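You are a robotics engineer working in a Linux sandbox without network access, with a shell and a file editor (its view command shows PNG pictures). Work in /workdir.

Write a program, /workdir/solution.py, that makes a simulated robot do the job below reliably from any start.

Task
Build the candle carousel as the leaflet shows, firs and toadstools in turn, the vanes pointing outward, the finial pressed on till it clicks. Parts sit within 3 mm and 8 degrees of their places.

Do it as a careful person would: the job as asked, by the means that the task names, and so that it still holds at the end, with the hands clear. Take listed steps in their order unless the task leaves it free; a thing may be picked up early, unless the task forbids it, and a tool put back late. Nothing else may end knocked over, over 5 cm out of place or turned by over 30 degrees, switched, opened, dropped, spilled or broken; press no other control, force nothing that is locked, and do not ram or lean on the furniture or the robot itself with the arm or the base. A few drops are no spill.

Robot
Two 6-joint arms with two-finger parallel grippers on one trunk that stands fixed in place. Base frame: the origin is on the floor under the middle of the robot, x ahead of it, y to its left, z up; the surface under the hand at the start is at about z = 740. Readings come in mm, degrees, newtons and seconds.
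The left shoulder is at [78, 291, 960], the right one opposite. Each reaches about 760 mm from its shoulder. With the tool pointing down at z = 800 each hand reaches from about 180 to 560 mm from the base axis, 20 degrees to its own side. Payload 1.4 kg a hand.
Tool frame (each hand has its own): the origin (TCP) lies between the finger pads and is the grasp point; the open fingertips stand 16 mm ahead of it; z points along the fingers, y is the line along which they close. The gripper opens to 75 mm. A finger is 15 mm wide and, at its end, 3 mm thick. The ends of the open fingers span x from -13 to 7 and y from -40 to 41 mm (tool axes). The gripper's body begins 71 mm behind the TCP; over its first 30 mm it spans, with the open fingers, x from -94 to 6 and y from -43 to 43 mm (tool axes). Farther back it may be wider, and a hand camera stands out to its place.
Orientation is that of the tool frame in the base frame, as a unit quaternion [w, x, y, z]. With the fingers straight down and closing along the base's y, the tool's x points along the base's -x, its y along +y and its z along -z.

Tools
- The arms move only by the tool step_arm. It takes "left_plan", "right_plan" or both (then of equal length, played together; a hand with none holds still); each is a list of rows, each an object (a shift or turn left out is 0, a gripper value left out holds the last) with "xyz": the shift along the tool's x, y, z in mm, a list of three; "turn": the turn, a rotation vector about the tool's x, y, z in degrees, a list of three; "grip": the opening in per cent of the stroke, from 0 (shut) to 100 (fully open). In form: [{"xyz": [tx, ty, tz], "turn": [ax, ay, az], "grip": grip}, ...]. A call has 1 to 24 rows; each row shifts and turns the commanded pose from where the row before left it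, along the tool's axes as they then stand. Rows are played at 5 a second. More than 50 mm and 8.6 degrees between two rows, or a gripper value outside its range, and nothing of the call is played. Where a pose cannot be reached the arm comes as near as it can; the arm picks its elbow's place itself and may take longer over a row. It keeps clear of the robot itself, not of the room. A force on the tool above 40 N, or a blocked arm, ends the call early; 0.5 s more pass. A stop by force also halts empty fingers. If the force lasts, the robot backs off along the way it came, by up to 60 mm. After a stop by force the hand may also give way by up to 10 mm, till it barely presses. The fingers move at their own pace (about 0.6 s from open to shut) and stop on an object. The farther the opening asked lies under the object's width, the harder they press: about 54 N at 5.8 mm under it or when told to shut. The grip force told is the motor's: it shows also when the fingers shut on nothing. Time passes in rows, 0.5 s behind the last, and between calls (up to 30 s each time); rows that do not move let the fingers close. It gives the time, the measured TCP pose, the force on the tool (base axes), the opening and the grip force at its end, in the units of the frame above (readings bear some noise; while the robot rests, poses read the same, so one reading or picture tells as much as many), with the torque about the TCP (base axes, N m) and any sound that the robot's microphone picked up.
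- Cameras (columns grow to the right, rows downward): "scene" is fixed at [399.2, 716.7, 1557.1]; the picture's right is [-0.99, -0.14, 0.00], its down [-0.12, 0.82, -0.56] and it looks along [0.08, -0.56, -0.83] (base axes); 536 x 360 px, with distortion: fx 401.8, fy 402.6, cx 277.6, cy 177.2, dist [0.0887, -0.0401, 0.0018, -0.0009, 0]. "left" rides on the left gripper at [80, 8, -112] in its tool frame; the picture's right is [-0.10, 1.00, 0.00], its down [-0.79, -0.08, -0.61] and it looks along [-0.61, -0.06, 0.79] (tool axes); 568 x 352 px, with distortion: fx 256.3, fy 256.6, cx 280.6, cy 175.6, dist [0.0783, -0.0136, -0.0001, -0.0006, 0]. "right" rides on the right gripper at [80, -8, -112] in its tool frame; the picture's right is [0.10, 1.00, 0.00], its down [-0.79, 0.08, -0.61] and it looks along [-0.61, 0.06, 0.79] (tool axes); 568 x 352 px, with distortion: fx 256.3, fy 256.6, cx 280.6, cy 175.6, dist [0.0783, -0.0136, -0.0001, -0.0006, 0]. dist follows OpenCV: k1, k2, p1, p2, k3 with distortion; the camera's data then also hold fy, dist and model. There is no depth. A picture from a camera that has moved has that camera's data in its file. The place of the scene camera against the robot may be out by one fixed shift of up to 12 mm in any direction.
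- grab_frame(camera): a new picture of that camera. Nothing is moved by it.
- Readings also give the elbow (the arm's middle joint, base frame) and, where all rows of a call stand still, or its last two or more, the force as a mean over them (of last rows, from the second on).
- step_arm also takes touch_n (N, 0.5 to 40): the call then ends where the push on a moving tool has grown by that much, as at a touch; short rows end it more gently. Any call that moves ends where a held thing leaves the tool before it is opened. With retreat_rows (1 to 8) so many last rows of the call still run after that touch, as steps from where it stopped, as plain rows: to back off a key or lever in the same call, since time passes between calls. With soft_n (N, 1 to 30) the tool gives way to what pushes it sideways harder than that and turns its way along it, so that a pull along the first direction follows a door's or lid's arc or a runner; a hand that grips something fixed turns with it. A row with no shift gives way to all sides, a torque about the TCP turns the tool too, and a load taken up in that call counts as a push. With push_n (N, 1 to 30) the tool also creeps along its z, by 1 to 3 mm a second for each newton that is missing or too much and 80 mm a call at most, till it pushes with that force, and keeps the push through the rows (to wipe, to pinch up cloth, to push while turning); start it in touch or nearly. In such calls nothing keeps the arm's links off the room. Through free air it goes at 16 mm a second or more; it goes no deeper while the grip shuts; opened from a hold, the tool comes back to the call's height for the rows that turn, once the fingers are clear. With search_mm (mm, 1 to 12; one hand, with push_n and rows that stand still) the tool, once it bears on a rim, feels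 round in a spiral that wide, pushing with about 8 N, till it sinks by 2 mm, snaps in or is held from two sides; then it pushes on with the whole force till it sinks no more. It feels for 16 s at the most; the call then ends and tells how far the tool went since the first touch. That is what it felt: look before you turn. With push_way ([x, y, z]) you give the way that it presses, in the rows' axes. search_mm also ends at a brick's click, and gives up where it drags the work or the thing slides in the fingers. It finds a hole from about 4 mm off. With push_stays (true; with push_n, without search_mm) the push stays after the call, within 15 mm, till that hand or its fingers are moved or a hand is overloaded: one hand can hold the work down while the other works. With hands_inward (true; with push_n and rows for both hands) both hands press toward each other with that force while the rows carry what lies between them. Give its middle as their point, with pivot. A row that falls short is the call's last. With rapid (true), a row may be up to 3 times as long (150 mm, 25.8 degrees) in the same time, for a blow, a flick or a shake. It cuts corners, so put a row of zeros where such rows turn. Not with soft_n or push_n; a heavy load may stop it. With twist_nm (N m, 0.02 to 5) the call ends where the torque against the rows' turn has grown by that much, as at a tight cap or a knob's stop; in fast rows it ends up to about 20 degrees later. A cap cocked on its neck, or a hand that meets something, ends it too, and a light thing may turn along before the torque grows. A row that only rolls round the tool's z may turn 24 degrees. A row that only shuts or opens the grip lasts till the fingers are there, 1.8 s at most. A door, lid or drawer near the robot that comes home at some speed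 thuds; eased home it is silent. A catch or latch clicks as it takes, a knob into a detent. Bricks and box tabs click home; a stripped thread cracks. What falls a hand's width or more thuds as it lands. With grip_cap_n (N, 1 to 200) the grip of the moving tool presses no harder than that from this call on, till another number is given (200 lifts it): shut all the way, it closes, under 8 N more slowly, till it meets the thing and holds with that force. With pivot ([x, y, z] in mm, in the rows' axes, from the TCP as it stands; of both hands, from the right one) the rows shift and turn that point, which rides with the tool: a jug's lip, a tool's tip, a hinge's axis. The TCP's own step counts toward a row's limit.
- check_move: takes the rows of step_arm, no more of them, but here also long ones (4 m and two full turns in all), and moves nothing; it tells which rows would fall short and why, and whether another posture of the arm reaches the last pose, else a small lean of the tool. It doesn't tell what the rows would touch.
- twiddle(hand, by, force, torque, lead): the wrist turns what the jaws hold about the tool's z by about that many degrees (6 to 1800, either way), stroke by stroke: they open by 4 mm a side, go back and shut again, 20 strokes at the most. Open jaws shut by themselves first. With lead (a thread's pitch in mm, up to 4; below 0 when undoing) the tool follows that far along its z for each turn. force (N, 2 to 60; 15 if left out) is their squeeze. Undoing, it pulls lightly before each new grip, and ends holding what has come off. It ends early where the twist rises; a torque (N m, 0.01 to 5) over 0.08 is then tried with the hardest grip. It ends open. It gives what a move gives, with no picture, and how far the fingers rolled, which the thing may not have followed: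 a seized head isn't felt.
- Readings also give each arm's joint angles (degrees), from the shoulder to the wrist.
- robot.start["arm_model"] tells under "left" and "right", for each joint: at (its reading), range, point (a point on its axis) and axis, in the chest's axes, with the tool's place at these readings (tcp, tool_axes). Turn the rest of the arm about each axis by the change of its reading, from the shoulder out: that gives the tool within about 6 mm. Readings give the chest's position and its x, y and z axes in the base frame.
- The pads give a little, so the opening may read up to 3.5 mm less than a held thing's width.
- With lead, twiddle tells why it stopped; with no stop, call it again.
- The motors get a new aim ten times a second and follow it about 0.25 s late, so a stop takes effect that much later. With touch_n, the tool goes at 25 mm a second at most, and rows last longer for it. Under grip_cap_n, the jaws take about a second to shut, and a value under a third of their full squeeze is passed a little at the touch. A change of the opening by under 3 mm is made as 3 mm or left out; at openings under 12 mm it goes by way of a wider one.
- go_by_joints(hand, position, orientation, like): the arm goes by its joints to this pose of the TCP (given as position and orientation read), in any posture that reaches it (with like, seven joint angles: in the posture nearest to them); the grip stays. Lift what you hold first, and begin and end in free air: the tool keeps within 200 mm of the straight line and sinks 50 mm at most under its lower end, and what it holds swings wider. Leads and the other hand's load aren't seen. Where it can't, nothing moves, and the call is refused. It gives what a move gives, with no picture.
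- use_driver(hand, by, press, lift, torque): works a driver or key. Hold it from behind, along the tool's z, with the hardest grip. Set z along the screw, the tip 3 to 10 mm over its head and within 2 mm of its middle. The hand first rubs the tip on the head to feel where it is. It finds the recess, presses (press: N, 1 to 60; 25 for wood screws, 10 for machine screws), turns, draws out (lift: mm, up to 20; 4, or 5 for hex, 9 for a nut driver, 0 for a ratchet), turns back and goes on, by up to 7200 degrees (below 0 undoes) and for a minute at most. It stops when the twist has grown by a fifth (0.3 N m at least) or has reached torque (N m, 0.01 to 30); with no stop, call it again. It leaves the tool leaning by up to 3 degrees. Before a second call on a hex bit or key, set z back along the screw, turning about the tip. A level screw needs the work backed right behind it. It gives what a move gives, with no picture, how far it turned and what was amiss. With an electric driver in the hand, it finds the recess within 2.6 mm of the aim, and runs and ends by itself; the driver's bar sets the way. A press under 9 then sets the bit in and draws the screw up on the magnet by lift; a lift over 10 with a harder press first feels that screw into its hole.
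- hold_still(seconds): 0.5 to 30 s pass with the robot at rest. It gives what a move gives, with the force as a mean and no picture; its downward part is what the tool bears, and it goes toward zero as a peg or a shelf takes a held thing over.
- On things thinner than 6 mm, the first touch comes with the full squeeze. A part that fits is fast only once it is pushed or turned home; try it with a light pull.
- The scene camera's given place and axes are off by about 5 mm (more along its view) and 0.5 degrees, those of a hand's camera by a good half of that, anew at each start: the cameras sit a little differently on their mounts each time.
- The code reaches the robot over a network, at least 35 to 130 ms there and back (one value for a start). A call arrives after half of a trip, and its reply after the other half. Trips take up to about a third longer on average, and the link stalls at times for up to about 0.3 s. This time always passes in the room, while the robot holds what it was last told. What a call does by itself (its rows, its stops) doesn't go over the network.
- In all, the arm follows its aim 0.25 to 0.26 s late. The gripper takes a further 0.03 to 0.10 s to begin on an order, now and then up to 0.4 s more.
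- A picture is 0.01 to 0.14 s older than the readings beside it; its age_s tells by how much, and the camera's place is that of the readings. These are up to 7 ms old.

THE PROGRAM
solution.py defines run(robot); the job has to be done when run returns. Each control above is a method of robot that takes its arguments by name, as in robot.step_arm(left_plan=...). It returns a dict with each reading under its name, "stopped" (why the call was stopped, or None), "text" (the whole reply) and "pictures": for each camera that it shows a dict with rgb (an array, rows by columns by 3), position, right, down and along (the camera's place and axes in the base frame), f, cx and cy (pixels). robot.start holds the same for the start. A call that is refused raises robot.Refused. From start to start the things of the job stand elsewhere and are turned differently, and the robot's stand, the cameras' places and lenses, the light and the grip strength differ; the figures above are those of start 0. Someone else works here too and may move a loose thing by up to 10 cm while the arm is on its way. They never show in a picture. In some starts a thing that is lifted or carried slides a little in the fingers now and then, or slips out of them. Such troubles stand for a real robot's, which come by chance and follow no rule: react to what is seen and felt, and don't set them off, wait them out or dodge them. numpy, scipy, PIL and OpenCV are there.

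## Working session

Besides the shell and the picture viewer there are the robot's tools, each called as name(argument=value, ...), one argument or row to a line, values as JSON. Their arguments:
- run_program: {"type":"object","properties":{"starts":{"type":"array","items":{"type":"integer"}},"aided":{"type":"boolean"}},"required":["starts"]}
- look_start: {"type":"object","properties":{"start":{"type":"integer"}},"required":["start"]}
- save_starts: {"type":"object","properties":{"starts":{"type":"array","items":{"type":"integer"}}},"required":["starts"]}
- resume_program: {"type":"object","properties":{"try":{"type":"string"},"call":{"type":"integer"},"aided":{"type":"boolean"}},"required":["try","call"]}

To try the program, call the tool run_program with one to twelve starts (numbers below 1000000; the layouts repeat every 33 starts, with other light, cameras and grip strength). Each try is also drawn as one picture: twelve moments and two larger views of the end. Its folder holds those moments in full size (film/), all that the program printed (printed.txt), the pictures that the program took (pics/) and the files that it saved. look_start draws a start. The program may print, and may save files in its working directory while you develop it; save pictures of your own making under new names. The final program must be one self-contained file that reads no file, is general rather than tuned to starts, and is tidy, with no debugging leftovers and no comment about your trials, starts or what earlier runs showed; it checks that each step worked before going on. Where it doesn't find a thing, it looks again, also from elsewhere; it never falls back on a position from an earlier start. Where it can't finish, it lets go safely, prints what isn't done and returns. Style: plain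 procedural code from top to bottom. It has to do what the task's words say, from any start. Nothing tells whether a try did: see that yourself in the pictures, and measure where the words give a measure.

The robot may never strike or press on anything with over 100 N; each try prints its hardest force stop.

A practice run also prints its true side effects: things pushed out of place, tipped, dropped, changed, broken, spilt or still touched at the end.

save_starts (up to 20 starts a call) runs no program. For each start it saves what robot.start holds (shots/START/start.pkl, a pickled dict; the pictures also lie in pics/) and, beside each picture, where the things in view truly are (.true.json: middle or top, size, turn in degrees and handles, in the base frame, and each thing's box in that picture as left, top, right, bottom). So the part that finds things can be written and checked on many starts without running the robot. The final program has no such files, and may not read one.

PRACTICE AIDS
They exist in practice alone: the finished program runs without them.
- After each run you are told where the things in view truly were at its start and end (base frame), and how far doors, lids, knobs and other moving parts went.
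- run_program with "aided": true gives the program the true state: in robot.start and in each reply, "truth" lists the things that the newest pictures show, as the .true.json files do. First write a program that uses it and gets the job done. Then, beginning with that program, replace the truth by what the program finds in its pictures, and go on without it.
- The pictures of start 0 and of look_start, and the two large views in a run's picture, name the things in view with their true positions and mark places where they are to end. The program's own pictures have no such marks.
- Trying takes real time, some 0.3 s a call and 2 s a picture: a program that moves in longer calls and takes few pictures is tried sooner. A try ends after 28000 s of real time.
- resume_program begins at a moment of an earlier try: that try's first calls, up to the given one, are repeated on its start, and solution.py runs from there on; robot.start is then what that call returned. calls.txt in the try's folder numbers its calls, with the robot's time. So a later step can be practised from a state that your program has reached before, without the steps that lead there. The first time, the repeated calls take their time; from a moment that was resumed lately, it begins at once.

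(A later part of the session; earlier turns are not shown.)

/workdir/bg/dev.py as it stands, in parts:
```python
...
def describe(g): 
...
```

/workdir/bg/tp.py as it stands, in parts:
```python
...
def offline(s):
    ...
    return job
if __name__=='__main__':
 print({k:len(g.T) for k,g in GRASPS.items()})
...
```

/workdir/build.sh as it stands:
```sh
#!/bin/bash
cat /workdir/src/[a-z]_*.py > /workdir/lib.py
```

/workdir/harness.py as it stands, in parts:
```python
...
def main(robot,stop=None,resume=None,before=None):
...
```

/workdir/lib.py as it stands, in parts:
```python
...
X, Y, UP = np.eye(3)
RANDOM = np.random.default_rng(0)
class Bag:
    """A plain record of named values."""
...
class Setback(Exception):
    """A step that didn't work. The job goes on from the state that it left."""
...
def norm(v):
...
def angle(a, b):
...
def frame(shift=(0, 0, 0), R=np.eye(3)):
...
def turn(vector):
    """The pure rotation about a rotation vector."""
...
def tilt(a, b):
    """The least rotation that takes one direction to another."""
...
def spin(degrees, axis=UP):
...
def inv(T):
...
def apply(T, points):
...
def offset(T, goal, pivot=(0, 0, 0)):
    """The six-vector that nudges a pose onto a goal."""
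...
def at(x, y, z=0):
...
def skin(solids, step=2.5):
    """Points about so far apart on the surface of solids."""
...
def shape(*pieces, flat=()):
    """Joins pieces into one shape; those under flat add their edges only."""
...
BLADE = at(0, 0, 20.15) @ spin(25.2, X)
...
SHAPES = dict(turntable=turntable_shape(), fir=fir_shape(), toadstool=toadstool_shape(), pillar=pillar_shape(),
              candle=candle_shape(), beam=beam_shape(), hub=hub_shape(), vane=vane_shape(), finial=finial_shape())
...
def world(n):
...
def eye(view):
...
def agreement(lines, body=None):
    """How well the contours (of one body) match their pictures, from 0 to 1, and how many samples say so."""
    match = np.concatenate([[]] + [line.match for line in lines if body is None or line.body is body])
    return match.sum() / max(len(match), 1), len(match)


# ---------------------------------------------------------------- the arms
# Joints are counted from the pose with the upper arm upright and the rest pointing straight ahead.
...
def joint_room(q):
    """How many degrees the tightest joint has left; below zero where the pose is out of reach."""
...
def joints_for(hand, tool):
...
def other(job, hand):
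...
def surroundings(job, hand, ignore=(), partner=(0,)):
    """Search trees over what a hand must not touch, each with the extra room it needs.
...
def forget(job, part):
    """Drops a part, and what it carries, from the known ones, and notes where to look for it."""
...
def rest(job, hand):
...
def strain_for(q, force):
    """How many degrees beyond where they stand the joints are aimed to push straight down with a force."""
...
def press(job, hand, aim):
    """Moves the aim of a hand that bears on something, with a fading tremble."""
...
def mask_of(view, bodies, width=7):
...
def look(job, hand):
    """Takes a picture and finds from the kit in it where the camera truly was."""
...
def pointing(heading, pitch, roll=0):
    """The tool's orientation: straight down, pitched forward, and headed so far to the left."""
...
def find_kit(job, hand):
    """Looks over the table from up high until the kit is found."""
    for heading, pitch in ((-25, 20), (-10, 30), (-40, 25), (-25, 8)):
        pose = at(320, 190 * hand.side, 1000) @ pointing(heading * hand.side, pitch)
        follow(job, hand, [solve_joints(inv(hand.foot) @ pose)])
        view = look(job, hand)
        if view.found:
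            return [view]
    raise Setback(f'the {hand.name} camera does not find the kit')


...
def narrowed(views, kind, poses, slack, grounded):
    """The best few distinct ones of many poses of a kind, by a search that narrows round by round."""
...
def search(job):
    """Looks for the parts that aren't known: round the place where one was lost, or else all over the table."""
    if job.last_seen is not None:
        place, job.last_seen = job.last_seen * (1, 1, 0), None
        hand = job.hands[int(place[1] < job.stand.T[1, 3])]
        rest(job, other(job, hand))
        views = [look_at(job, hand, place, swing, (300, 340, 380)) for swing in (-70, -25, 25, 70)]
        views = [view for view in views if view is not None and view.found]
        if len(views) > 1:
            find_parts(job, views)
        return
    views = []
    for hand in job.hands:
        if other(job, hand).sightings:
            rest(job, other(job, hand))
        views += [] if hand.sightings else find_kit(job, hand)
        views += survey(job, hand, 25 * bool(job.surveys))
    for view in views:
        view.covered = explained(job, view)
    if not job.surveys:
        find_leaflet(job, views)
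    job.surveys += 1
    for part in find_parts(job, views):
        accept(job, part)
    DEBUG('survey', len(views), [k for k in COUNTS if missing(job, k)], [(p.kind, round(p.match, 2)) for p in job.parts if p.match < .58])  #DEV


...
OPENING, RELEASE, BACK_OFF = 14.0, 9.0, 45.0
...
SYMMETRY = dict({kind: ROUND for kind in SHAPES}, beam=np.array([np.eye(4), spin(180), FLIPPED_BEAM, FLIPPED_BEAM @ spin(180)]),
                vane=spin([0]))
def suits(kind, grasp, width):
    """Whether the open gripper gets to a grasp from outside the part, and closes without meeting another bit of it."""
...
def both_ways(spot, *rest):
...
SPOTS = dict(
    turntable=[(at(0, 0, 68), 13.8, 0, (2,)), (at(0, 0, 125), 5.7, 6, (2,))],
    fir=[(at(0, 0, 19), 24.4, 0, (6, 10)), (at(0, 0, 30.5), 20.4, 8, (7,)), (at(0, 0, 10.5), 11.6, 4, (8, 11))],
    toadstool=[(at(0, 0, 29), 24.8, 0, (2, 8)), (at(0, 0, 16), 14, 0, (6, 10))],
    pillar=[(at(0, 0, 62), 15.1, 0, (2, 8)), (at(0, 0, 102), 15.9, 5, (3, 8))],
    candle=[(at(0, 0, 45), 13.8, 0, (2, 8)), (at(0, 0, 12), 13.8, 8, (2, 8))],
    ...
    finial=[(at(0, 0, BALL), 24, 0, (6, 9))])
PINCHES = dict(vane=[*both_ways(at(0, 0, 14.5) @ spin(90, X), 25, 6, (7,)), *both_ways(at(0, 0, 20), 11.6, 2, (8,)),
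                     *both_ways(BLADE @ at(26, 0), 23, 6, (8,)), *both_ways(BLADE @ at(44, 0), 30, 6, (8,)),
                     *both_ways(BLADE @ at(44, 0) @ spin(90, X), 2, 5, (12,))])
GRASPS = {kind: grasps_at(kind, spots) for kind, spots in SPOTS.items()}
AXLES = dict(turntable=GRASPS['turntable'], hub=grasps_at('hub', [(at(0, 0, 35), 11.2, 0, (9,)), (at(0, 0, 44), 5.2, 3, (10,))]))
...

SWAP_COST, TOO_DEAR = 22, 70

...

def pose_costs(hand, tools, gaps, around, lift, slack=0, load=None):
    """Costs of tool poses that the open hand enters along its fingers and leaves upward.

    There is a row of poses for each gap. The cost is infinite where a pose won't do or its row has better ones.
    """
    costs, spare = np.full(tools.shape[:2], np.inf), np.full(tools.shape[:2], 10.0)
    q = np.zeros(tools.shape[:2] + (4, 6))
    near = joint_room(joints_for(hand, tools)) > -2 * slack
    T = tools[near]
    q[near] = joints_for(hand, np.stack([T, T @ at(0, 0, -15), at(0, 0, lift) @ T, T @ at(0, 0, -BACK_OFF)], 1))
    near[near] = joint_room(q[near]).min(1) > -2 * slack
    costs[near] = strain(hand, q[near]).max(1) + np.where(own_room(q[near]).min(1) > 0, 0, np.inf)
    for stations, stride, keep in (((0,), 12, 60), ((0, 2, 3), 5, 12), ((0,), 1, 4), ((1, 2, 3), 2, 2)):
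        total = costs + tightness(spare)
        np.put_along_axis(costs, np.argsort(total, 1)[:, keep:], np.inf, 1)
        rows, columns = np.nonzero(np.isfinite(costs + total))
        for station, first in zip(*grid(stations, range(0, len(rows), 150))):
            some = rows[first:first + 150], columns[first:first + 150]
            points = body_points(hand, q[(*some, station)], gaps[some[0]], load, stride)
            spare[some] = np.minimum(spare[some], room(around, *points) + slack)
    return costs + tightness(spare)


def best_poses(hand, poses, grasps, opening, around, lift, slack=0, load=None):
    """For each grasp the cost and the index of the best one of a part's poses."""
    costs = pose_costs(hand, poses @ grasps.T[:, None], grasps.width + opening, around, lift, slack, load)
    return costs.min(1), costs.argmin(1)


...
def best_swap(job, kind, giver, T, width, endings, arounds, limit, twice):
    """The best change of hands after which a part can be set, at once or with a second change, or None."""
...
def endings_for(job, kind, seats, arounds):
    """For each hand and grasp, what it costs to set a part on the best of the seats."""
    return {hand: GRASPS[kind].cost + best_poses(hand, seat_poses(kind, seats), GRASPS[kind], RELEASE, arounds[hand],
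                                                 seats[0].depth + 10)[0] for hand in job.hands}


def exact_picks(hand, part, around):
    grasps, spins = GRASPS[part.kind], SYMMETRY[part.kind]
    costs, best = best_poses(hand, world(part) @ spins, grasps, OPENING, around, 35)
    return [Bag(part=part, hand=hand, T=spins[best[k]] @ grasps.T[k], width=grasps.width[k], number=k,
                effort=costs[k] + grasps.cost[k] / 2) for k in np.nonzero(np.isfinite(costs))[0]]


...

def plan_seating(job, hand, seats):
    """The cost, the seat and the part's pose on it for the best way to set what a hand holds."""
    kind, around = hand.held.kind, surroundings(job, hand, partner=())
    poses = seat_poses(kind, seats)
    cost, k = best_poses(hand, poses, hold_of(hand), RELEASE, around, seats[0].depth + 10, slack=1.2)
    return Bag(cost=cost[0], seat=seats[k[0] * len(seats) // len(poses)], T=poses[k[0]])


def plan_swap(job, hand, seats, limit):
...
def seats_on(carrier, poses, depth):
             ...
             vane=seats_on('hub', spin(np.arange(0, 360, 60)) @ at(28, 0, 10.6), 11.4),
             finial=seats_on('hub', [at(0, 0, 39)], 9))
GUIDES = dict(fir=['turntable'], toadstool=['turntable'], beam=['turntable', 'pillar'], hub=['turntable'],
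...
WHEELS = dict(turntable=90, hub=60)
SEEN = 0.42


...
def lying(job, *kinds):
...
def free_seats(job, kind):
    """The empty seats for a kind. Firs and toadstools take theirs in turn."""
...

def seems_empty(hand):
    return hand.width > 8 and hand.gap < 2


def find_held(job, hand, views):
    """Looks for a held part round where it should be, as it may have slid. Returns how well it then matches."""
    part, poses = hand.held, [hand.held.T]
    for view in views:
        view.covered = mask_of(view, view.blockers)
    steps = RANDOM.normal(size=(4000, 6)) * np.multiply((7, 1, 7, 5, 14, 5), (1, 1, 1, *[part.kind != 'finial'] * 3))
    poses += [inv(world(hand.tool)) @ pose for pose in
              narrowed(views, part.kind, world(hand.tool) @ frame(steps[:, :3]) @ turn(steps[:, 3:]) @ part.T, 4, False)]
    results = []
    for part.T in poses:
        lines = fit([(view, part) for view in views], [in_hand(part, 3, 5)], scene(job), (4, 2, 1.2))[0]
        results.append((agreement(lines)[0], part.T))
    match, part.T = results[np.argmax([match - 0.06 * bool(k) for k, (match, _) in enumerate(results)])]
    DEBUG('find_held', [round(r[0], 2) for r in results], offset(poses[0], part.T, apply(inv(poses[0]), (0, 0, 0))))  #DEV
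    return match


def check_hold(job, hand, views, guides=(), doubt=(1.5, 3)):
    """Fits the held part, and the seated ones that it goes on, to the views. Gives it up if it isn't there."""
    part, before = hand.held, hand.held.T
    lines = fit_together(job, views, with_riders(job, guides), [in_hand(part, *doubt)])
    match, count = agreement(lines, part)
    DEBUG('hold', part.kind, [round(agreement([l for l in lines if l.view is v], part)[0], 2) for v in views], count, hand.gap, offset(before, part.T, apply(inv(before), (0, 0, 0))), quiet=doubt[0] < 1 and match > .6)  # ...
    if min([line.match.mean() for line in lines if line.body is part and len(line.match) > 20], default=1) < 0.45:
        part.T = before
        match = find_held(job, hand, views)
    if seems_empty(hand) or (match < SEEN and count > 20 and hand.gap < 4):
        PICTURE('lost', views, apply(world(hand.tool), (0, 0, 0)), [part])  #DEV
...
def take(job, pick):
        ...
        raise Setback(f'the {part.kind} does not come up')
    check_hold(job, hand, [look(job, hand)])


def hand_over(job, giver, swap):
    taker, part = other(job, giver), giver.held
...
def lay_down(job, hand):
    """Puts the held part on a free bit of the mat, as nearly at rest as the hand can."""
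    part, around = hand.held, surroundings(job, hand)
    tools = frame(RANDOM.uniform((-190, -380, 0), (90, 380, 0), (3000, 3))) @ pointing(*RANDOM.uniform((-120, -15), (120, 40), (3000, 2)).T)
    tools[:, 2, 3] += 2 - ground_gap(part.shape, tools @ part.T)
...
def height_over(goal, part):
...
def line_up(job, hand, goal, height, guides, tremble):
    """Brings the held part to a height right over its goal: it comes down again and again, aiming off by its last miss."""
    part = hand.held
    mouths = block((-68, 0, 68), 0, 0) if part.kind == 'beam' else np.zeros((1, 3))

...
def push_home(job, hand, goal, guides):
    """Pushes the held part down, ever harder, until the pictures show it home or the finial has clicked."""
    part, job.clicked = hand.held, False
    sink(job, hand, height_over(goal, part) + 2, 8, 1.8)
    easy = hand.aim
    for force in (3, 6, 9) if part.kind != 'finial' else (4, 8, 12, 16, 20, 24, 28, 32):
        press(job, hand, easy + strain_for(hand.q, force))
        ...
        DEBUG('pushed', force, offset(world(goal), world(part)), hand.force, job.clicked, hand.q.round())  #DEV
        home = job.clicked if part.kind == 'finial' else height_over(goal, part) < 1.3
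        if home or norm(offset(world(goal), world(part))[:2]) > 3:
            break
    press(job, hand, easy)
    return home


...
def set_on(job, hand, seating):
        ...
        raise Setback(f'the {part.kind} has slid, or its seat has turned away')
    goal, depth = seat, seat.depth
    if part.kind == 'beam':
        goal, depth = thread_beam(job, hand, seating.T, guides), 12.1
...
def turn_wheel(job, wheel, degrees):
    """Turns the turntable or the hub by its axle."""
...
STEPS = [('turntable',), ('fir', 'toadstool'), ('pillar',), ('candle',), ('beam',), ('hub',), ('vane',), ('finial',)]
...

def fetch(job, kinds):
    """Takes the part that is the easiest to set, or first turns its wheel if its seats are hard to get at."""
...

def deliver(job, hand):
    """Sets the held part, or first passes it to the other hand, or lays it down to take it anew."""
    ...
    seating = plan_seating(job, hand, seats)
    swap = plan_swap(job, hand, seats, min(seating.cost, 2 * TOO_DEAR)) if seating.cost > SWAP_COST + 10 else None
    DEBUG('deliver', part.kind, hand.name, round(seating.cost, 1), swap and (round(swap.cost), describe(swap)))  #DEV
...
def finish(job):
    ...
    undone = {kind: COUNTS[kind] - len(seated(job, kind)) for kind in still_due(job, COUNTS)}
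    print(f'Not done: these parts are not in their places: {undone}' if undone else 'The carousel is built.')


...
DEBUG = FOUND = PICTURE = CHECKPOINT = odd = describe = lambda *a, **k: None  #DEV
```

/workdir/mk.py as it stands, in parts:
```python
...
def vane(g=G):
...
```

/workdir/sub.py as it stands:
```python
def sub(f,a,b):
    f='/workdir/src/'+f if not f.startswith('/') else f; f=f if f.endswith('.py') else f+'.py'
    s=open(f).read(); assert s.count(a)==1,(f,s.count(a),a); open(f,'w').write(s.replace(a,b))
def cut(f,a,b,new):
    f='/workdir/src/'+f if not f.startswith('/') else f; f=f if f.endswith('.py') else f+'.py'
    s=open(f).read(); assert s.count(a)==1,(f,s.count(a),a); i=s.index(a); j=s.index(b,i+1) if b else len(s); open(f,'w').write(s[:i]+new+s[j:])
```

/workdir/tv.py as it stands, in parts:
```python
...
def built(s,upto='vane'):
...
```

```bash
cd /workdir; export OMP_NUM_THREADS=1 OPENBLAS_NUM_THREADS=1; python3 - <<'E'
from sub import *
cut('h_plan','def exact_picks(','def plan_seating(','''def exact_picks(hand, part, around, slack):
    grasps, spins = GRASPS[part.kind], SYMMETRY[part.kind]
    costs, best = best_poses(hand, world(part) @ spins, grasps, OPENING, around, 35, slack)
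    return [Bag(part=part, hand=hand, T=spins[best[k]] @ grasps.T[k], width=grasps.width[k], number=k,
                effort=costs[k] + grasps.cost[k] / 2) for k in np.nonzero(np.isfinite(costs))[0]]


def skewed_picks(hand, part, around, slack, count=80000):
    """Picks that close somewhat askew on a part. The fingers hold it so, or turn it straight as they shut."""
    rows = RANDOM.integers(len(PINCHES[part.kind]), size=count)
    places, widths, costs, depths = (np.array(column)[rows] for column in zip(*PINCHES[part.kind]))
    skews, shallow = RANDOM.normal(size=(count, 3)) * (17, 0, 17), RANDOM.uniform(-3, 4, count)
    T = (RANDOM.choice(SYMMETRY[part.kind], count) @ places @ turn(skews) @ pointing(0, RANDOM.uniform(-180, 180, count))
         @ frame(np.outer(np.minimum(depths + shallow, np.maximum(depths, 11.5)), -UP)))
    some = np.nonzero((norm(skews) < 42) & (T[:, :3, 2] @ world(part)[2, :3] < -0.5))[0]
    some = some[joint_room(joints_for(hand, world(part) @ T[some])) > -slack][:2000]
    x, y, z = np.moveaxis(apply(inv(T[some]), part.shape.skin[::1 + len(part.shape.skin) // 1500]), -1, 0)
    within = (z < 15) & (x < 9.5) & (x > 0.94 * z - 19)
    low, high = np.where(within, y, 99).min(1), np.where(within, y, -99).max(1)
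    T, spans, excess = T[some] @ frame(np.outer(low + high, Y / 2)), high - low, high - low - widths[some]
    costs = (costs + 0.35 * norm(skews) + shallow)[some] + np.where((spans > 0) & (excess < 16), 0.3 * abs(excess), np.inf)
    costs += pose_costs(hand, world(part) @ T[:, None], spans + OPENING, around, 35, slack)[:, 0]
    return [Bag(part=part, hand=hand, T=T[k], width=spans[k], number=None, effort=costs[k] + 8)
            for k in np.argsort(costs)[:40] if costs[k] < np.inf and suits(part.kind, T[k], spans[k])]


def add_onward_costs(job, picks, endings, arounds):
    """Notes what it costs to set the part after each pick: at once or, for the easiest picks, by changing hands."""
    least = min(costs.min() for costs in endings.values())
    for pick in picks:
        pick.onward = np.inf if pick.number is None else endings[pick.hand][pick.number]
    for twice, count in ((False, 12), (True, 6)):
        for pick in sorted(picks, key=lambda pick: pick.effort + RANDOM.uniform(0, 4))[:count]:
            limit = min(3 * TOO_DEAR, *[p.effort + p.onward for p in picks]) - pick.effort
            if limit > (1 + twice) * SWAP_COST + least + 8:
                swap = best_swap(job, pick.part.kind, pick.hand, pick.T, pick.width, endings, arounds, limit, twice)
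                pick.onward = swap.cost if swap else pick.onward


def pick_cost(pick):
    return pick.effort + min(pick.onward, 3 * TOO_DEAR)


def plan_pick(job, parts, seats):
    """The part, the hand and the grasp with which one of the seats is filled most easily, or None."""
    arounds = {hand: surroundings(job, hand, partner=()) for hand in job.hands}
    endings, picks = endings_for(job, parts[0].kind, seats, arounds), []
    for picker, slack in ((exact_picks, 0), (skewed_picks, 0), (exact_picks, 2), (skewed_picks, 2), (skewed_picks, 3)):
        if not picks or not slack and min(map(pick_cost, picks)) > TOO_DEAR:
            more = [pick for part in parts for hand in job.hands
                    for pick in picker(hand, part, surroundings(job, hand, [part], partner=()), slack)]
            add_onward_costs(job, more, endings, arounds)
            picks += more
    return min(picks, key=pick_cost, default=None)


''')
cut('h_plan','PINCHES = dict(','GRASPS = {kind','''PINCHES = {kind: [(*spot[:3], spot[3][0]) for spot in spots] for kind, spots in SPOTS.items()}
PINCHES['vane'] += (both_ways(at(0, 0, 14.5) @ spin(90, X), 25, 6, 7) + both_ways(at(0, 0, 20), 11.6, 2, 8)
                    + both_ways(BLADE @ at(26, 0), 23, 6, 8) + both_ways(BLADE @ at(44, 0), 30, 6, 8)
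                    + both_ways(BLADE @ at(44, 0) @ spin(90, X), 2, 5, 12))
''')
sub('h_plan','SWAP_COST, TOO_DEAR = 22, 70','SWAP_COST, TOO_DEAR = 22, 58\nPUSHES = dict({kind: (3, 6, 9) for kind in SHAPES}, finial=(6, 12, 16, 20, 24, 28, 32, 20, 32))')
sub('h_plan','def pose_costs(hand, tools, gaps, around, lift, slack=0, load=None):\n    """Costs of tool poses that the open hand enters along its fingers and leaves upward.',
 'def pose_costs(hand, tools, gaps, around, lift, slack=0, load=None, push=0):\n    """Costs of tool poses that the open hand enters along its fingers, pushes down at and leaves upward.')
sub('h_plan','''    near[near] = joint_room(q[near]).min(1) > -2 * slack
''','''    near[near] = joint_room(q[near]).min(1) > -2 * slack
    near[near] = joint_room(q[near, 0] + strain_for(q[near, 0], push)) > -2 * slack - 2
''')
sub('h_plan','''def best_poses(hand, poses, grasps, opening, around, lift, slack=0, load=None):
    """For each grasp the cost and the index of the best one of a part's poses."""
    costs = pose_costs(hand, poses @ grasps.T[:, None], grasps.width + opening, around, lift, slack, load)''','''def best_poses(hand, poses, grasps, opening, around, lift, slack=0, push=0):
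    """For each grasp the cost and the index of the best one of a part's poses."""
    costs = pose_costs(hand, poses @ grasps.T[:, None], grasps.width + opening, around, lift, slack, push=push)''')
sub('h_plan','seats[0].depth + 10)[0] for hand in job.hands}','seats[0].depth + 10, 0, max(PUSHES[kind]))[0] for hand in job.hands}')
sub('h_plan','seats[0].depth + 10, slack=1.2)','seats[0].depth + 10, 1.2, max(PUSHES[kind]))')
sub('i_track',"finial=seats_on('hub', [at(0, 0, 39)], 9))","finial=seats_on('hub', [at(0, 0, 39.8)], 8.2))")
cut('i_track','def seems_empty(','    results = []\n','''def straightened(part):
    """The poses that a held part would have if the fingers had turned it straight."""
    spots = part.T @ np.array([pinch[0] for pinch in PINCHES[part.kind]])
    spots = spots[angle(spots[:, :3, 1], Y) < 55]
    turns = at(0, 0, 8) @ tilt(spots[:, :3, 1], Y) @ at(0, 0, -8)
    return frame(-Y * (turns @ spots)[:, :3, 3]) @ turns @ part.T


def find_held(job, hand, views):
    """Looks for a held part round where it should be, as it may have slid. Returns how well it then matches."""
    part, poses = hand.held, [hand.held.T]
    for view in views:
        view.covered = mask_of(view, view.blockers)
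    for guesses, spreads in (([part.T], (7, 1, 7, 6, 14, 6)), (straightened(part), (5, 0.5, 5, 2, 14, 2))):
        if len(guesses) and (part.kind == 'vane' or len(poses) == 1):
            steps = RANDOM.normal(size=(5000, 6)) * spreads * np.repeat([1, part.kind != 'finial'], 3)
            trials = world(hand.tool) @ frame(steps[:, :3]) @ turn(steps[:, 3:]) @ RANDOM.choice(guesses, len(steps))
            poses += [inv(world(hand.tool)) @ pose for pose in narrowed(views, part.kind, trials, 4, False)]
''')
sub('i_track',"if seems_empty(hand) or (match < SEEN and count > 20 and hand.gap < 4):","if hand.gap < EMPTY:")
sub('i_track',"    if min([line.match.mean() for line in lines if line.body is part and len(line.match) > 20], default=1) < 0.45:",
 "    worst = min([line.match.mean() for line in lines if line.body is part and len(line.match) > 20], default=1)\n    if hand.gap > EMPTY and (worst < 0.45 or abs(hand.gap + SQUEEZE - hand.width) > 2):")
sub('i_track',"        match = find_held(job, hand, views)\n","        match, hand.width = find_held(job, hand, views), hand.gap + SQUEEZE\n")
sub('i_track',"    return match\n\n\ndef both_views","    return match if count > 20 else 1\n\n\ndef both_views")
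sub('i_track',"SEEN = 0.42","SEEN = 0.42\nEMPTY, SQUEEZE = 0.45, 1.2")
sub('j_steps',"    for force in (3, 6, 9) if part.kind != 'finial' else (4, 8, 12, 16, 20, 24, 28, 32):","    for force in PUSHES[part.kind]:")
sub('j_steps',"    part, job.clicked = hand.held, False\n","    part = hand.held\n")
sub('j_steps','''        home = job.clicked if part.kind == 'finial' else height_over(goal, part) < 1.3
        if home or norm(offset(world(goal), world(part))[:2]) > 3:
            break
    press(job, hand, easy)
    return home
''','''        height, astray = height_over(goal, part), norm(offset(world(goal), world(part))[:2]) > 3
        if astray or (job.clicked if part.kind == 'finial' else height < 1.3):
            break
    press(job, hand, easy)
    return job.clicked or not astray and height < 2.2
''')
sub('j_steps',"    goal, depth = seat, seat.depth\n","    goal, depth, job.clicked = seat, seat.depth, False\n")
cut('k_run','def fetch(','def deliver(','''def turn_toward_robot(job, seats):
    """Turns a wheel so that one of its seats comes nearer to the robot. Returns whether there was need to."""
    degrees = min([(340 - np.degrees(np.arctan2(*world(seat)[1::-1, 3]))) % 360 - 180 for seat in seats], key=abs)
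    if abs(degrees) > 15:
        turn_wheel(job, seats[0].parent, np.clip(degrees, -60, 60))
    return abs(degrees) > 15


def fetch(job, kinds):
    """Takes the part that is the easiest to set, or first turns its wheel if its seats are hard to get at.

    Vanes that lie close to the carousel go first, before the fan hangs over them.
    """
    close = [vane for vane in lying(job, 'vane') if 'vane' in kinds and norm(apply(vane.T, vane.shape.middle)) < 205]
    pick = close and plan_pick(job, close, free_seats(job, 'vane'))
    if not pick or pick.onward == np.inf:
        picks = [plan_pick(job, lying(job, kind), free_seats(job, kind)) for kind in kinds if lying(job, kind)]
        pick = min(filter(None, picks), key=pick_cost, default=None)
    if pick is None:
        forget(job, RANDOM.choice(lying(job, *kinds)))
        raise Setback(f'there is no way to take a {kinds[0]}')
    DEBUG('fetch', pick.part.kind, pick.hand.name, round(pick.effort), np.round(pick.onward), pick.number, describe(pick), apply(pick.part.T, pick.part.shape.middle).round(), round(angle(pick.part.T[:3, 2], UP)))  #DEV
    on_wheel = pick.part.kind in ('fir', 'toadstool', 'vane')
    if not (on_wheel and pick.onward > TOO_DEAR and turn_toward_robot(job, free_seats(job, pick.part.kind))):
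        take(job, pick)


''')
sub('k_run','''    check_hold(job, hand, [look(job, hand)])
''','''    if check_hold(job, hand, [look(job, hand)]) < 0.33:
        lay_down(job, hand)
        raise Setback(f'it is not to be seen how the {part.kind} sits in the hand')
''')
sub('k_run',"plan_swap(job, hand, seats, min(seating.cost, 2 * TOO_DEAR))","plan_swap(job, hand, seats, min(seating.cost, 3 * TOO_DEAR))")
sub('k_run','''    print(f'Not done: these parts are not in their places: {undone}' if undone else 'The carousel is built.')
''','''    if undone:
        print(f'Not done: these parts are not in their places: {undone}')
    else:
        print('The carousel is built.' if job.clicked else 'Not done: the finial is on, but was not heard to click.')
''')
sub('j_steps','''    part, around = hand.held, surroundings(job, hand)
    tools =''','''    rest(job, other(job, hand))
    part, around = hand.held, surroundings(job, hand)
    tools =''')
sub('j_steps',"    check_hold(job, hand, [look(job, hand)])\n\n\ndef hand_over","    view = look(job, hand)  #DEV\n    check_hold(job, hand, [look(job, hand)])\n    PICTURE('took', [view], apply(world(part), part.shape.middle), [part], 90)  #DEV\n\n\ndef hand_over")
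sub('j_steps',"    view = look(job, hand)  #DEV\n    check_hold(job, hand, [look(job, hand)])\n    PICTURE('took', [view],","    view = look(job, hand)\n    check_hold(job, hand, [view])\n    PICTURE('took', [view],")
E
./build.sh; python3 - <<'E'
s=open('/workdir/tp.py').read()
i=s.index("if __name__")
s=s[:i]+'''class Took(Exception): pass
if __name__=='__main__':
 only=[a for a in sys.argv[1:] if not a.isdigit()]
 def tk(job,pick): job.res=pick
 def tw(job,wheel,deg): wheel.T=wheel.T@spin(deg); job.res='T'
 lib.take,lib.turn_wheel=tk,tw
 for s in [int(a) for a in sys.argv[1:] if a.isdigit()]:
    job=offline(s); out=f'{s} {-job.stand.T[:2,3].round()}:'; t=time.time()
    for step in STEPS:
        show_=not only or step[0] in only
        if show_: out+=' '+step[0][:3]
        for _ in range(30):
            kinds=[k for k in step if lying(job,k)]
            if not kinds: break
            pl=Bag(part=lying(job,*kinds)[0],onward=99)
            if show_:
                before=list(job.parts)
                try: fetch(job,kinds)
                except Setback:
                    p=[p for p in before if p not in job.parts][0]; out+=f' FAIL({apply(p.T,p.shape.middle).round().tolist()})'; continue
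                if job.res=='T': out+=' T'; continue
                pl=job.res; out+=f' {pl.hand.name[0]}{"s"*(pl.number is None)}{pl.effort:.0f}+{pl.onward:.0f}'
            S=free_seats(job,pl.part.kind); k=int(np.argmin(np.abs([(340-np.degrees(np.arctan2(*world(x)[1::-1,3])))%360-180 for x in S])))
            if pl.onward<SWAP_COST:
                pl.hand.held=pl.part; pl.part.T=inv(pl.T); pl.hand.width=pl.width; k=S.index(plan_seating(job,pl.hand,S).seat); pl.hand.held=None
            g=S[k]; pl.part.T,pl.part.parent,pl.part.seat=g.T@(spin(RANDOM.uniform(0,360)) if pl.part.kind in WHEELS else np.eye(4)),g.parent,g
    print(out,f'{time.time()-t:.0f}s',flush=True)
'''
open('/workdir/tp.py','w').write(s)
E
(timeout 550 python3 tp.py fir vane finial 1 32 8 > /tmp/a.txt 2>&1 &  timeout 550 python3 tp.py fir vane finial 25 31 18 > /tmp/b.txt 2>&1; wait); cat /tmp/a.txt /tmp/b.txt
```

```text
1 [537.  14.]: fir r0+2 l1+8 l4+12 T l0+3 van r8+10 r7+22 r7+22 r2+36 T r4+45 T rs32+50 fin r12+4 144s
32 [586.  15.]: fir l0+2 l4+8 r8+11 T T ls23+66 van r8+11 r2+36 r7+36 r7+38 T T rs26+41 T T r18+43 fin r2+60 297s
8 [538. 165.]: fir l0+1 l1+5 l3+5 r3+13 van l8+11 rs32+40 l8+10 r8+38 r9+38 rs32+42 fin l6+3 51s
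25 [488.  15.]: fir l0+2 r1+2 l2+5 l2+6 van r7+9 r8+11 r6+37 rs22+35 rs29+39 rs37+49 fin r8+3 56s
31 [542. -37.]: fir l0+1 r0+3 l4+7 T T l4+38 van r8+11 r11+11 r8+35 r16+38 rs28+43 rs44+43 fin r4+60 321s
18 [537.  65.]: fir l0+2 l1+8 l3+6 T l2+3 van r8+10 r12+11 r5+38 r6+42 rs44+45 T r13+38 fin l9+3 94s
```

```bash
cd /workdir; cat > solution.py <<'E'
import sys; sys.path.insert(0,'/workdir')
import harness
def run(robot):
    harness.main(robot)
E
cat > sm.sh <<'E'
#!/bin/bash
# ./sm.sh RUN : one summary per start of a batch
for d in /workdir/runs/$1_start*; do echo "== $(basename $d) $(grep -- ' -- ' $d/log.txt | tail -1) $(grep END $d/log.txt)"; grep -E "SETBACK|CRASH|Error|STOP| turn |survey" $d/log.txt | cut -c1-${W:-130} | head -${N:-14}; done
E
chmod +x sm.sh
```

```text
(no output)
```

run_program(
  starts=[67,74,91,97,84,77],
)

```text
start 67: the program ran to its end; ended at 2958 s after 1676 calls; force stops 0; side effects: none; picture: runs/025_start67/film.png
truly, at the start (base frame, mm): spindle turntable middle [640.0, 201.0, 824.0], turned 153.0 degrees; fir figure middle [532.0, 383.0, 776.0], turned 39.0 degrees; toadstool figure middle [445.0, 295.0, 769.0], turned -173.0 degrees; fir figure middle [439.0, 227.0, 776.0], turned -123.0 degrees; toadstool figure middle [343.0, 240.0, 769.0], turned 91.0 degrees; turned pillar middle [574.0, 369.0, 810.0], turned -90.0 degrees; turned pillar middle [574.0, 313.0, 810.0], turned -90.0 degrees; top beam middle [389.0, 281.0, 753.0], turned -90.0 degrees; small candle middle [374.0, 91.0, 780.0], turned -90.0 degrees; small candle middle [374.0, 41.0, 780.0], turned -90.0 degrees; small candle middle [374.0, -9.0, 780.0], turned -90.0 degrees; small candle middle [374.0, -59.0, 780.0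], turned -90.0 degrees; fan hub middle [305.0, -150.0, 766.0], turned 152.0 degrees; fan vane middle [474.0, -184.0, 764.0], turned -90.0 degrees; fan vane middle [540.0, -184.0, 764.0], turned -90.0 degrees; fan vane middle [663.0, -152.0, 750.0], turned 64.0 degrees
truly, at the end (base frame, mm): spindle turntable middle [538.0, 16.0, 832.0], turned 147.0 degrees; fir figure middle [570.0, 23.0, 811.0], turned -19.0 degrees; toadstool figure middle [531.0, 48.0, 803.0], turned -167.0 degrees; fir figure middle [505.0, 9.0, 811.0], turned -131.0 degrees; toadstool figure middle [545.0, -17.0, 803.0], turned 104.0 degrees; turned pillar middle [538.0, -52.0, 814.0], turned -114.0 degrees; turned pillar middle [538.0, 84.0, 814.0], turned -110.0 degrees; top beam middle [389.0, 281.0, 753.0], turned -90.0 degrees; small candle middle [350.0, -282.0, 756.0], turned -172.0 degrees; small candle middle [484.0, -38.0, 798.0], turned -90.0 degrees; small candle middle [484.0, 69.0, 798.0], turned -23.0 degrees; small candle middle [592.0, 70.0, 798.0], turned -67.0 degrees; fan hub middle [305.0, -150.0, 766.0], turned 152.0 degrees; fan vane middle [474.0, -184.0, 764.0], turned -90.0 degrees; fan vane middle [540.0, -184.0, 764.0], turned -90.0 degrees; fan vane middle [663.0, -152.0, 750.0], turned 64.0 degrees
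Setback: the toadstool does not sit right
Setback: the toadstool does not go home
Setback: the toadstool does not sit right
Setback: the candle does not go into its place
Setback: the candle does not go into its place
Setback: the candle does not go into its place
Setback: the candle does not go home
Setback: the candle does not go into its place
Setback: the candle does not go into its place
Setback: the candle does not go home
Setback: the candle does not go into its place
Setback: the candle does not go into its place
Setback: the candle does not go into its place
Not done: these parts are not in their places: {'candle': 1, 'beam': 1, 'hub': 1, 'vane': 6, 'finial': 1}

start 74: the program ran to its end; ended at 1548 s after 709 calls; force stops 0; side effects: carousel figure3 on the floor; velvet length was pushed out of place; picture: runs/025_start74/film.png
truly, at the start (base frame, mm): spindle turntable middle [574.0, 366.0, 824.0], turned -90.0 degrees; fir figure middle [523.0, 508.0, 776.0], turned -71.0 degrees; toadstool figure middle [427.0, 420.0, 769.0], turned 156.0 degrees; fir figure middle [371.0, 385.0, 776.0], turned 172.0 degrees; toadstool figure middle [350.0, 292.0, 769.0], turned -140.0 degrees; turned pillar middle [574.0, 519.0, 810.0], turned -90.0 degrees; turned pillar middle [574.0, 463.0, 810.0], turned -90.0 degrees; top beam middle [365.0, 520.0, 753.0], turned -51.0 degrees; small candle middle [374.0, 241.0, 780.0], turned -90.0 degrees; small candle middle [374.0, 191.0, 780.0], turned -90.0 degrees; small candle middle [374.0, 141.0, 780.0], turned -90.0 degrees; small candle middle [374.0, 91.0, 780.0], turned -90.0 degrees; fan hub middle [372.0, 11.0, 773.0], turned -171.0 degrees; fan vane middle [474.0, -34.0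, 764.0], turned -90.0 degrees; fan vane middle [540.0, -34.0, 764.0], turned -90.0 degrees; fan vane middle [645.0, 23.0, 751.0], turned -34.0 degrees
truly, at the end (base frame, mm): spindle turntable middle [537.0, 167.0, 832.0], turned -127.0 degrees; fir figure middle [570.0, 171.0, 811.0], turned -141.0 degrees; toadstool figure middle [532.0, 199.0, 803.0], turned 93.0 degrees; fir figure middle [505.0, 162.0, 811.0], turned 52.0 degrees; turned pillar middle [574.0, 519.0, 810.0], turned -90.0 degrees; turned pillar middle [574.0, 463.0, 810.0], turned -90.0 degrees; top beam middle [365.0, 520.0, 753.0], turned -51.0 degrees; small candle middle [374.0, 241.0, 780.0], turned -90.0 degrees; small candle middle [374.0, 191.0, 780.0], turned -90.0 degrees; small candle middle [374.0, 141.0, 780.0], turned -90.0 degrees; small candle middle [374.0, 91.0, 780.0], turned -90.0 degrees; fan hub middle [372.0, 11.0, 773.0], turned -171.0 degrees; fan vane middle [474.0, -34.0, 764.0], turned -90.0 degrees; fan vane middle [540.0, -34.0, 764.0], turned -90.0 degrees; fan vane middle [645.0, 23.0, 751.0], turned -35.0 degrees; fan vane middle [459.0, -172.0, 759.0], turned 94.0 degrees
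Setback: the toadstool is not in the right hand
Setback: it is not to be seen how the fir sits in the hand
Setback: the fir is not in the right hand
Setback: it is not to be seen how the fir sits in the hand
Setback: the left hand does not get round the toadstool
Setback: the left hand does not get round the toadstool
Setback: it is not to be seen how the toadstool sits in the hand
Setback: no toadstool is to be seen
Setback: no toadstool is to be seen
Setback: no toadstool is to be seen
Not done: these parts are not in their places: {'toadstool': 1, 'pillar': 2, 'candle': 4, 'beam': 1, 'hub': 1, 'vane': 6, 'finial': 1}

start 91: the program ran to its end; ended at 1865 s after 976 calls; force stops 0; side effects: none; picture: runs/025_start91/film.png
truly, at the start (base frame, mm): spindle turntable middle [576.0, 204.0, 824.0], turned -59.0 degrees; fir figure middle [392.0, 431.0, 767.0], turned 104.0 degrees; toadstool figure middle [488.0, 310.0, 769.0], turned 98.0 degrees; fir figure middle [399.0, 255.0, 776.0], turned -1.0 degrees; toadstool figure middle [282.0, 135.0, 769.0], turned 105.0 degrees; turned pillar middle [524.0, 369.0, 810.0], turned -90.0 degrees; turned pillar middle [524.0, 313.0, 810.0], turned -90.0 degrees; top beam middle [300.0, 367.0, 753.0], turned 111.0 degrees; small candle middle [324.0, 91.0, 780.0], turned -90.0 degrees; small candle middle [324.0, 41.0, 780.0], turned -90.0 degrees; small candle middle [324.0, -9.0, 780.0], turned -90.0 degrees; small candle middle [324.0, -59.0, 780.0], turned -90.0 degrees; fan hub middle [298.0, -165.0, 773.0], turned -69.0 degrees; fan vane middle [619.0, -147.0, 750.0], turned -117.0 degrees; fan vane middle [490.0, -184.0, 764.0], turned -90.0 degrees; fan vane middle [556.0, -184.0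, 764.0], turned -90.0 degrees
truly, at the end (base frame, mm): spindle turntable middle [536.0, 10.0, 837.0], turned -42.0 degrees; fir figure middle [528.0, -17.0, 806.0], turned 128.0 degrees; toadstool figure middle [503.0, 5.0, 808.0], turned 107.0 degrees; fir figure middle [547.0, -68.0, 783.0], turned -143.0 degrees; toadstool figure middle [551.0, -44.0, 795.0], turned -150.0 degrees; turned pillar middle [575.0, -46.0, 821.0], turned -67.0 degrees; turned pillar middle [502.0, 69.0, 817.0], turned -92.0 degrees; top beam middle [534.0, 10.0, 851.0], turned -162.0 degrees; small candle middle [556.0, 86.0, 804.0], turned -49.0 degrees; small candle middle [523.0, -63.0, 803.0], turned -63.0 degrees; small candle middle [465.0, 28.0, 800.0], turned -59.0 degrees; small candle middle [614.0, -5.0, 807.0], turned -66.0 degrees; fan hub middle [298.0, -165.0, 773.0], turned -69.0 degrees; fan vane middle [619.0, -147.0, 750.0], turned -117.0 degrees; fan vane middle [490.0, -184.0, 764.0], turned -90.0 degrees; fan vane middle [556.0, -184.0, 764.0], turned -90.0 degrees
Setback: the right camera cannot see the place of the fir
Setback: the right camera cannot see the place of the fir
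Setback: the right camera cannot see the place of the fir
Setback: the right camera cannot see the place of the fir
Setback: the right camera cannot see the place of the fir
Setback: the right camera cannot see the place of the fir
Setback: the beam does not sit right
Setback: the beam does not sit right
Setback: the beam does not sit right
Setback: the beam does not sit right
Setback: the right camera cannot see the place of the beam
Setback: the right camera cannot see the place of the beam
Setback: the right camera cannot see the place of the beam
Setback: the beam does not sit right
Setback: the left hand did not get to its goal
Setback: the left hand did not get to its goal
Setback: the left hand did not get to its goal
Not done: these parts are not in their places: {'beam': 1, 'hub': 1, 'vane': 6, 'finial': 1}

start 97: the program ran to its end; ended at 1980 s after 919 calls; force stops 0; side effects: none; picture: runs/025_start97/film.png
truly, at the start (base frame, mm): spindle turntable middle [658.0, 291.0, 815.0], turned -9.0 degrees; fir figure middle [402.0, 467.0, 755.0], turned 7.0 degrees; toadstool figure middle [439.0, 377.0, 769.0], turned -89.0 degrees; fir figure middle [443.0, 310.0, 776.0], turned 76.0 degrees; toadstool figure middle [339.0, 42.0, 769.0], turned 138.0 degrees; turned pillar middle [501.0, 429.0, 810.0], turned -78.0 degrees; turned pillar middle [512.0, 374.0, 810.0], turned -78.0 degrees; top beam middle [346.0, 275.0, 753.0], turned 104.0 degrees; small candle middle [363.0, 116.0, 780.0], turned -78.0 degrees; small candle middle [373.0, 67.0, 780.0], turned -78.0 degrees; small candle middle [384.0, 18.0, 780.0], turned -78.0 degrees; small candle middle [394.0, -31.0, 780.0], turned -78.0 degrees; fan hub middle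 [382.0, -131.0, 773.0], turned -178.0 degrees; fan vane middle [518.0, -132.0, 764.0], turned -78.0 degrees; fan vane middle [582.0, -119.0, 764.0], turned -78.0 degrees; fan vane middle [649.0, -120.0, 757.0], turned 169.0 degrees
truly, at the end (base frame, mm): spindle turntable middle [538.0, 76.0, 832.0], turned -112.0 degrees; fir figure middle [508.0, 63.0, 811.0], turned -30.0 degrees; toadstool figure middle [551.0, 46.0, 803.0], turned -58.0 degrees; fir figure middle [568.0, 90.0, 811.0], turned 108.0 degrees; toadstool figure middle [525.0, 107.0, 803.0], turned 59.0 degrees; turned pillar middle [552.0, 10.0, 814.0], turned -99.0 degrees; turned pillar middle [524.0, 142.0, 814.0], turned -107.0 degrees; top beam middle [346.0, 275.0, 753.0], turned 104.0 degrees; small candle middle [497.0, 13.0, 798.0], turned -74.0 degrees; small candle middle [475.0, 118.0, 798.0], turned -87.0 degrees; small candle middle [580.0, 140.0, 798.0], turned -57.0 degrees; small candle middle [494.0, -320.0, 756.0], turned -90.0 degrees; fan hub middle [382.0, -131.0, 773.0], turned -178.0 degrees; fan vane middle [518.0, -132.0, 764.0], turned -78.0 degrees; fan vane middle [582.0, -119.0, 764.0], turned -78.0 degrees; fan vane middle [649.0, -120.0, 757.0], turned 169.0 degrees
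Setback: the candle cannot be set from this grasp
Setback: the candle cannot be set from this grasp
Setback: the candle cannot be set from this grasp
Setback: the candle cannot be set from this grasp
Setback: the candle cannot be set from this grasp
Setback: the candle cannot be set from this grasp
Setback: the candle cannot be set from this grasp
Setback: the candle cannot be set from this grasp
Setback: the candle cannot be set from this grasp
Setback: the candle cannot be set from this grasp
Not done: these parts are not in their places: {'candle': 1, 'beam': 1, 'hub': 1, 'vane': 6, 'finial': 1}

start 84: the program ran to its end; ended at 2375 s after 1226 calls; force stops 0; side effects: none; picture: runs/025_start84/film.png
truly, at the start (base frame, mm): spindle turntable middle [644.0, 261.0, 824.0], turned 94.0 degrees; fir figure middle [533.0, 486.0, 767.0], turned 92.0 degrees; toadstool figure middle [370.0, 418.0, 769.0], turned 58.0 degrees; fir figure middle [534.0, 273.0, 776.0], turned -157.0 degrees; toadstool figure middle [440.0, 262.0, 769.0], turned 139.0 degrees; turned pillar middle [574.0, 419.0, 810.0], turned -90.0 degrees; turned pillar middle [574.0, 363.0, 810.0], turned -90.0 degrees; top beam middle [360.0, 303.0, 753.0], turned -111.0 degrees; small candle middle [374.0, 141.0, 780.0], turned -90.0 degrees; small candle middle [374.0, 91.0, 780.0], turned -90.0 degrees; small candle middle [374.0, 41.0, 780.0], turned -90.0 degrees; small candle middle [374.0, -9.0, 780.0], turned -90.0 degrees; fan hub middle [376.0, -98.0, 773.0], turned -61.0 degrees; fan vane middle [474.0, -134.0, 764.0], turned -90.0 degrees; fan vane middle [540.0, -134.0, 764.0], turned -90.0 degrees; fan vane middle [662.0, -129.0, 750.0], turned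 -113.0 degrees
truly, at the end (base frame, mm): spindle turntable middle [535.0, 64.0, 832.0], turned 101.0 degrees; fir figure middle [554.0, 92.0, 812.0], turned 54.0 degrees; toadstool figure middle [563.0, 46.0, 804.0], turned -139.0 degrees; fir figure middle [518.0, 37.0, 810.0], turned -120.0 degrees; toadstool figure middle [509.0, 83.0, 803.0], turned 147.0 degrees; turned pillar middle [537.0, -2.0, 814.0], turned -103.0 degrees; turned pillar middle [536.0, 134.0, 814.0], turned -124.0 degrees; top beam middle [676.0, -28.0, 752.0], turned -158.0 degrees; small candle middle [483.0, 119.0, 798.0], turned -101.0 degrees; small candle middle [484.0, 12.0, 798.0], turned -101.0 degrees; small candle middle [590.0, 120.0, 798.0], turned -70.0 degrees; small candle middle [591.0, 12.0, 798.0], turned -64.0 degrees; fan hub middle [376.0, -98.0, 773.0], turned -61.0 degrees; fan vane middle [474.0, -134.0, 764.0], turned -90.0 degrees; fan vane middle [540.0, -134.0, 764.0], turned -90.0 degrees; fan vane middle [662.0, -129.0, 750.0], turned -113.0 degrees
Setback: the right camera cannot see the place of the toadstool
Setback: the left hand cannot reach its goal
Setback: the left hand cannot reach its goal
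Setback: the right hand did not get the fir
Setback: the right hand did not get the fir
Setback: it is not to be seen how the fir sits in the hand
Setback: the right hand was stopped on its way down
Setback: the right hand was stopped on its way down
Setback: the right hand was stopped on its way down
Setback: the left hand was stopped on its way down
Setback: the beam does not go home
Setback: the right hand did not get the beam
Setback: the right hand did not get the beam
Setback: the right hand did not get the beam
Setback: the beam does not go home
Setback: the beam does not go home
Not done: these parts are not in their places: {'beam': 1, 'hub': 1, 'vane': 6, 'finial': 1}

start 77: the program ran to its end; ended at 2991 s after 1596 calls; force stops 0; side effects: none; picture: runs/025_start77/film.png
truly, at the start (base frame, mm): spindle turntable middle [614.0, 258.0, 815.0], turned -49.0 degrees; fir figure middle [384.0, 446.0, 776.0], turned -70.0 degrees; toadstool figure middle [470.0, 326.0, 769.0], turned -179.0 degrees; fir figure middle [379.0, 299.0, 776.0], turned 129.0 degrees; toadstool figure middle [301.0, 270.0, 769.0], turned -164.0 degrees; turned pillar middle [524.0, 419.0, 810.0], turned -90.0 degrees; turned pillar middle [524.0, 363.0, 810.0], turned -90.0 degrees; top beam middle [339.0, 331.0, 753.0], turned -90.0 degrees; small candle middle [324.0, 141.0, 780.0], turned -90.0 degrees; small candle middle [324.0, 91.0, 780.0], turned -90.0 degrees; small candle middle [324.0, 41.0, 780.0], turned -90.0 degrees; small candle middle [324.0, -9.0, 780.0], turned -90.0 degrees; fan hub middle [310.0, -92.0, 773.0], turned 69.0 degrees; fan vane middle [421.0, -141.0, 755.0], turned -64.0 degrees; fan vane middle [490.0, -134.0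, 764.0], turned -90.0 degrees; fan vane middle [647.0, -78.0, 750.0], turned -66.0 degrees
truly, at the end (base frame, mm): spindle turntable middle [486.0, 67.0, 832.0], turned -98.0 degrees; fir figure middle [466.0, 93.0, 810.0], turned -153.0 degrees; toadstool figure middle [513.0, 86.0, 803.0], turned 105.0 degrees; fir figure middle [506.0, 40.0, 812.0], turned -72.0 degrees; toadstool figure middle [460.0, 47.0, 804.0], turned 141.0 degrees; turned pillar middle [486.0, -2.0, 814.0], turned -108.0 degrees; turned pillar middle [486.0, 134.0, 814.0], turned -121.0 degrees; top beam middle [486.0, 67.0, 867.0], turned -90.0 degrees; small candle middle [540.0, 11.0, 798.0], turned -61.0 degrees; small candle middle [433.0, 11.0, 798.0], turned -100.0 degrees; small candle middle [540.0, 119.0, 798.0], turned -69.0 degrees; fan hub middle [486.0, 70.0, 911.0], turned 77.0 degrees; fan vane middle [440.0, 113.0, 908.0], turned 137.0 degrees; fan vane middle [472.0, 9.0, 915.0], turned -103.0 degrees; fan vane middle [500.0, 131.0, 908.0], turned 77.0 degrees; fan vane middle [426.0, 52.0, 912.0], turned -163.0 degrees
Setback: the vane is not on its seat
Setback: the vane was stopped over its place
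Setback: the right hand does not get round the vane
Setback: the vane is not on its seat
Setback: the left hand cannot reach its goal
Setback: the vane has slid, or its seat has turned away
Setback: the vane has slid, or its seat has turned away
Setback: the vane does not go into its place
Setback: the vane does not go into its place
Setback: the left hand cannot reach its goal
Not done: these parts are not in their places: {'vane': 3, 'finial': 1}
```

```bash
cd /workdir; ./sm.sh 025
```

```text
== 025_start67  1595 -- 1846s cpu343 461MB 10 seated  1676 END 1922s
 56 survey 22 [] [('fir', (0.58)), ('vane', (0.57)), ('vane', (0.56)), ('fir', (0.56)), ('finial', (0.52))]
 192 SETBACK the toadstool does not sit right
 244 SETBACK the toadstool does not go home
 321 SETBACK the toadstool does not sit right
 697 SETBACK the candle does not go into its place
 778 SETBACK the candle does not go into its place
 862 SETBACK the candle does not go into its place
 973 SETBACK the candle does not go home
 1065 SETBACK the candle does not go into its place
 1159 SETBACK the candle does not go into its place
 1258 SETBACK the candle does not go home
 1332 SETBACK the candle does not go into its place
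 1464 survey 22 [] [('fir', (0.58)), ('vane', (0.57)), ('vane', (0.56)), ('fir', (0.56)), ('finial', (0.52))]
 1595 SETBACK the candle does not go into its place
== 025_start74  658 -- 1186s cpu383 481MB 4 seated  709 END 1236s
 56 survey 26 [] []
 117 SETBACK the toadstool is not in the right hand
 250 SETBACK it is not to be seen how the fir sits in the hand
 272 SETBACK the fir is not in the right hand
 332 SETBACK it is not to be seen how the fir sits in the hand
 341 turn turntable 60.0 left 6 [-1.5 0.3 69.3] 50.00000000000001
 457 survey 24 [] [('toadstool', (0.51))]
 457 turn turntable -60.0 left 4 [0. 1.5 69.3] 50.0
 516 SETBACK the left hand does not get round the toadstool
 541 SETBACK the left hand does not get round the toadstool
 550 SETBACK it is not to be seen how the toadstool sits in the hand
 609 survey 24 ['toadstool'] []
 609 SETBACK no toadstool is to be seen
 658 survey 23 ['toadstool'] []
== 025_start77  1492 -- 2150s cpu336 490MB 16 seated  1596 END 2361s
 57 survey 26 [] [('vane', (0.52))]
 831 SETBACK the vane is not on its seat
 922 STOP left None ['left hand out of reach, approached as far as the arm can: row 2 (row 2: joint 6 at its end (1 is at the shou
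 924 SETBACK the vane was stopped over its place
 948 SETBACK the right hand does not get round the vane
 1012 SETBACK the vane is not on its seat
 1093 SETBACK the left hand cannot reach its goal
 1099 SETBACK the vane has slid, or its seat has turned away
 1152 SETBACK the vane has slid, or its seat has turned away
 1359 SETBACK the vane does not go into its place
 1492 SETBACK the vane does not go into its place
 1588 SETBACK the left hand cannot reach its goal
== 025_start84  1165 -- 1555s cpu340 472MB 11 seated  1226 END 1657s
 56 survey 26 [] [('vane', (0.55))]
 147 SETBACK the right camera cannot see the place of the toadstool
 312 SETBACK the left hand cannot reach its goal
 364 SETBACK the left hand cannot reach its goal
 438 SETBACK the right hand did not get the fir
 466 SETBACK the right hand did not get the fir
 473 SETBACK it is not to be seen how the fir sits in the hand
 481 turn turntable 60.0 left 4 [-0.3 1.5 69.3] 50.0
 900 SETBACK the right hand was stopped on its way down
 919 SETBACK the right hand was stopped on its way down
 941 SETBACK the right hand was stopped on its way down
 981 SETBACK the left hand was stopped on its way down
 1034 SETBACK the beam does not go home
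 1060 SETBACK the right hand did not get the beam
== 025_start91  973 -- 1227s cpu239 465MB 11 seated  976 END 1235s
 57 survey 26 [] []
 252 SETBACK the right camera cannot see the place of the fir
 254 SETBACK the right camera cannot see the place of the fir
 256 SETBACK the right camera cannot see the place of the fir
 258 SETBACK the right camera cannot see the place of the fir
 260 SETBACK the right camera cannot see the place of the fir
 262 SETBACK the right camera cannot see the place of the fir
 674 SETBACK the beam does not sit right
 733 SETBACK the beam does not sit right
 805 SETBACK the beam does not sit right
 862 SETBACK the beam does not sit right
 883 SETBACK the right camera cannot see the place of the beam
 885 SETBACK the right camera cannot see the place of the beam
 887 SETBACK the right camera cannot see the place of the beam
== 025_start97  912 -- 1238s cpu354 477MB 10 seated  919 END 1247s
 56 survey 26 [] []
 312 turn turntable -60.0 left 4 [-0. -1.5 69.3] 50.0
 623 SETBACK the candle cannot be set from this grasp
 655 SETBACK the candle cannot be set from this grasp
 688 SETBACK the candle cannot be set from this grasp
 721 SETBACK the candle cannot be set from this grasp
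 753 SETBACK the candle cannot be set from this grasp
 786 SETBACK the candle cannot be set from this grasp
 819 SETBACK the candle cannot be set from this grasp
 852 SETBACK the candle cannot be set from this grasp
 886 SETBACK the candle cannot be set from this grasp
 918 SETBACK the candle cannot be set from this grasp
```

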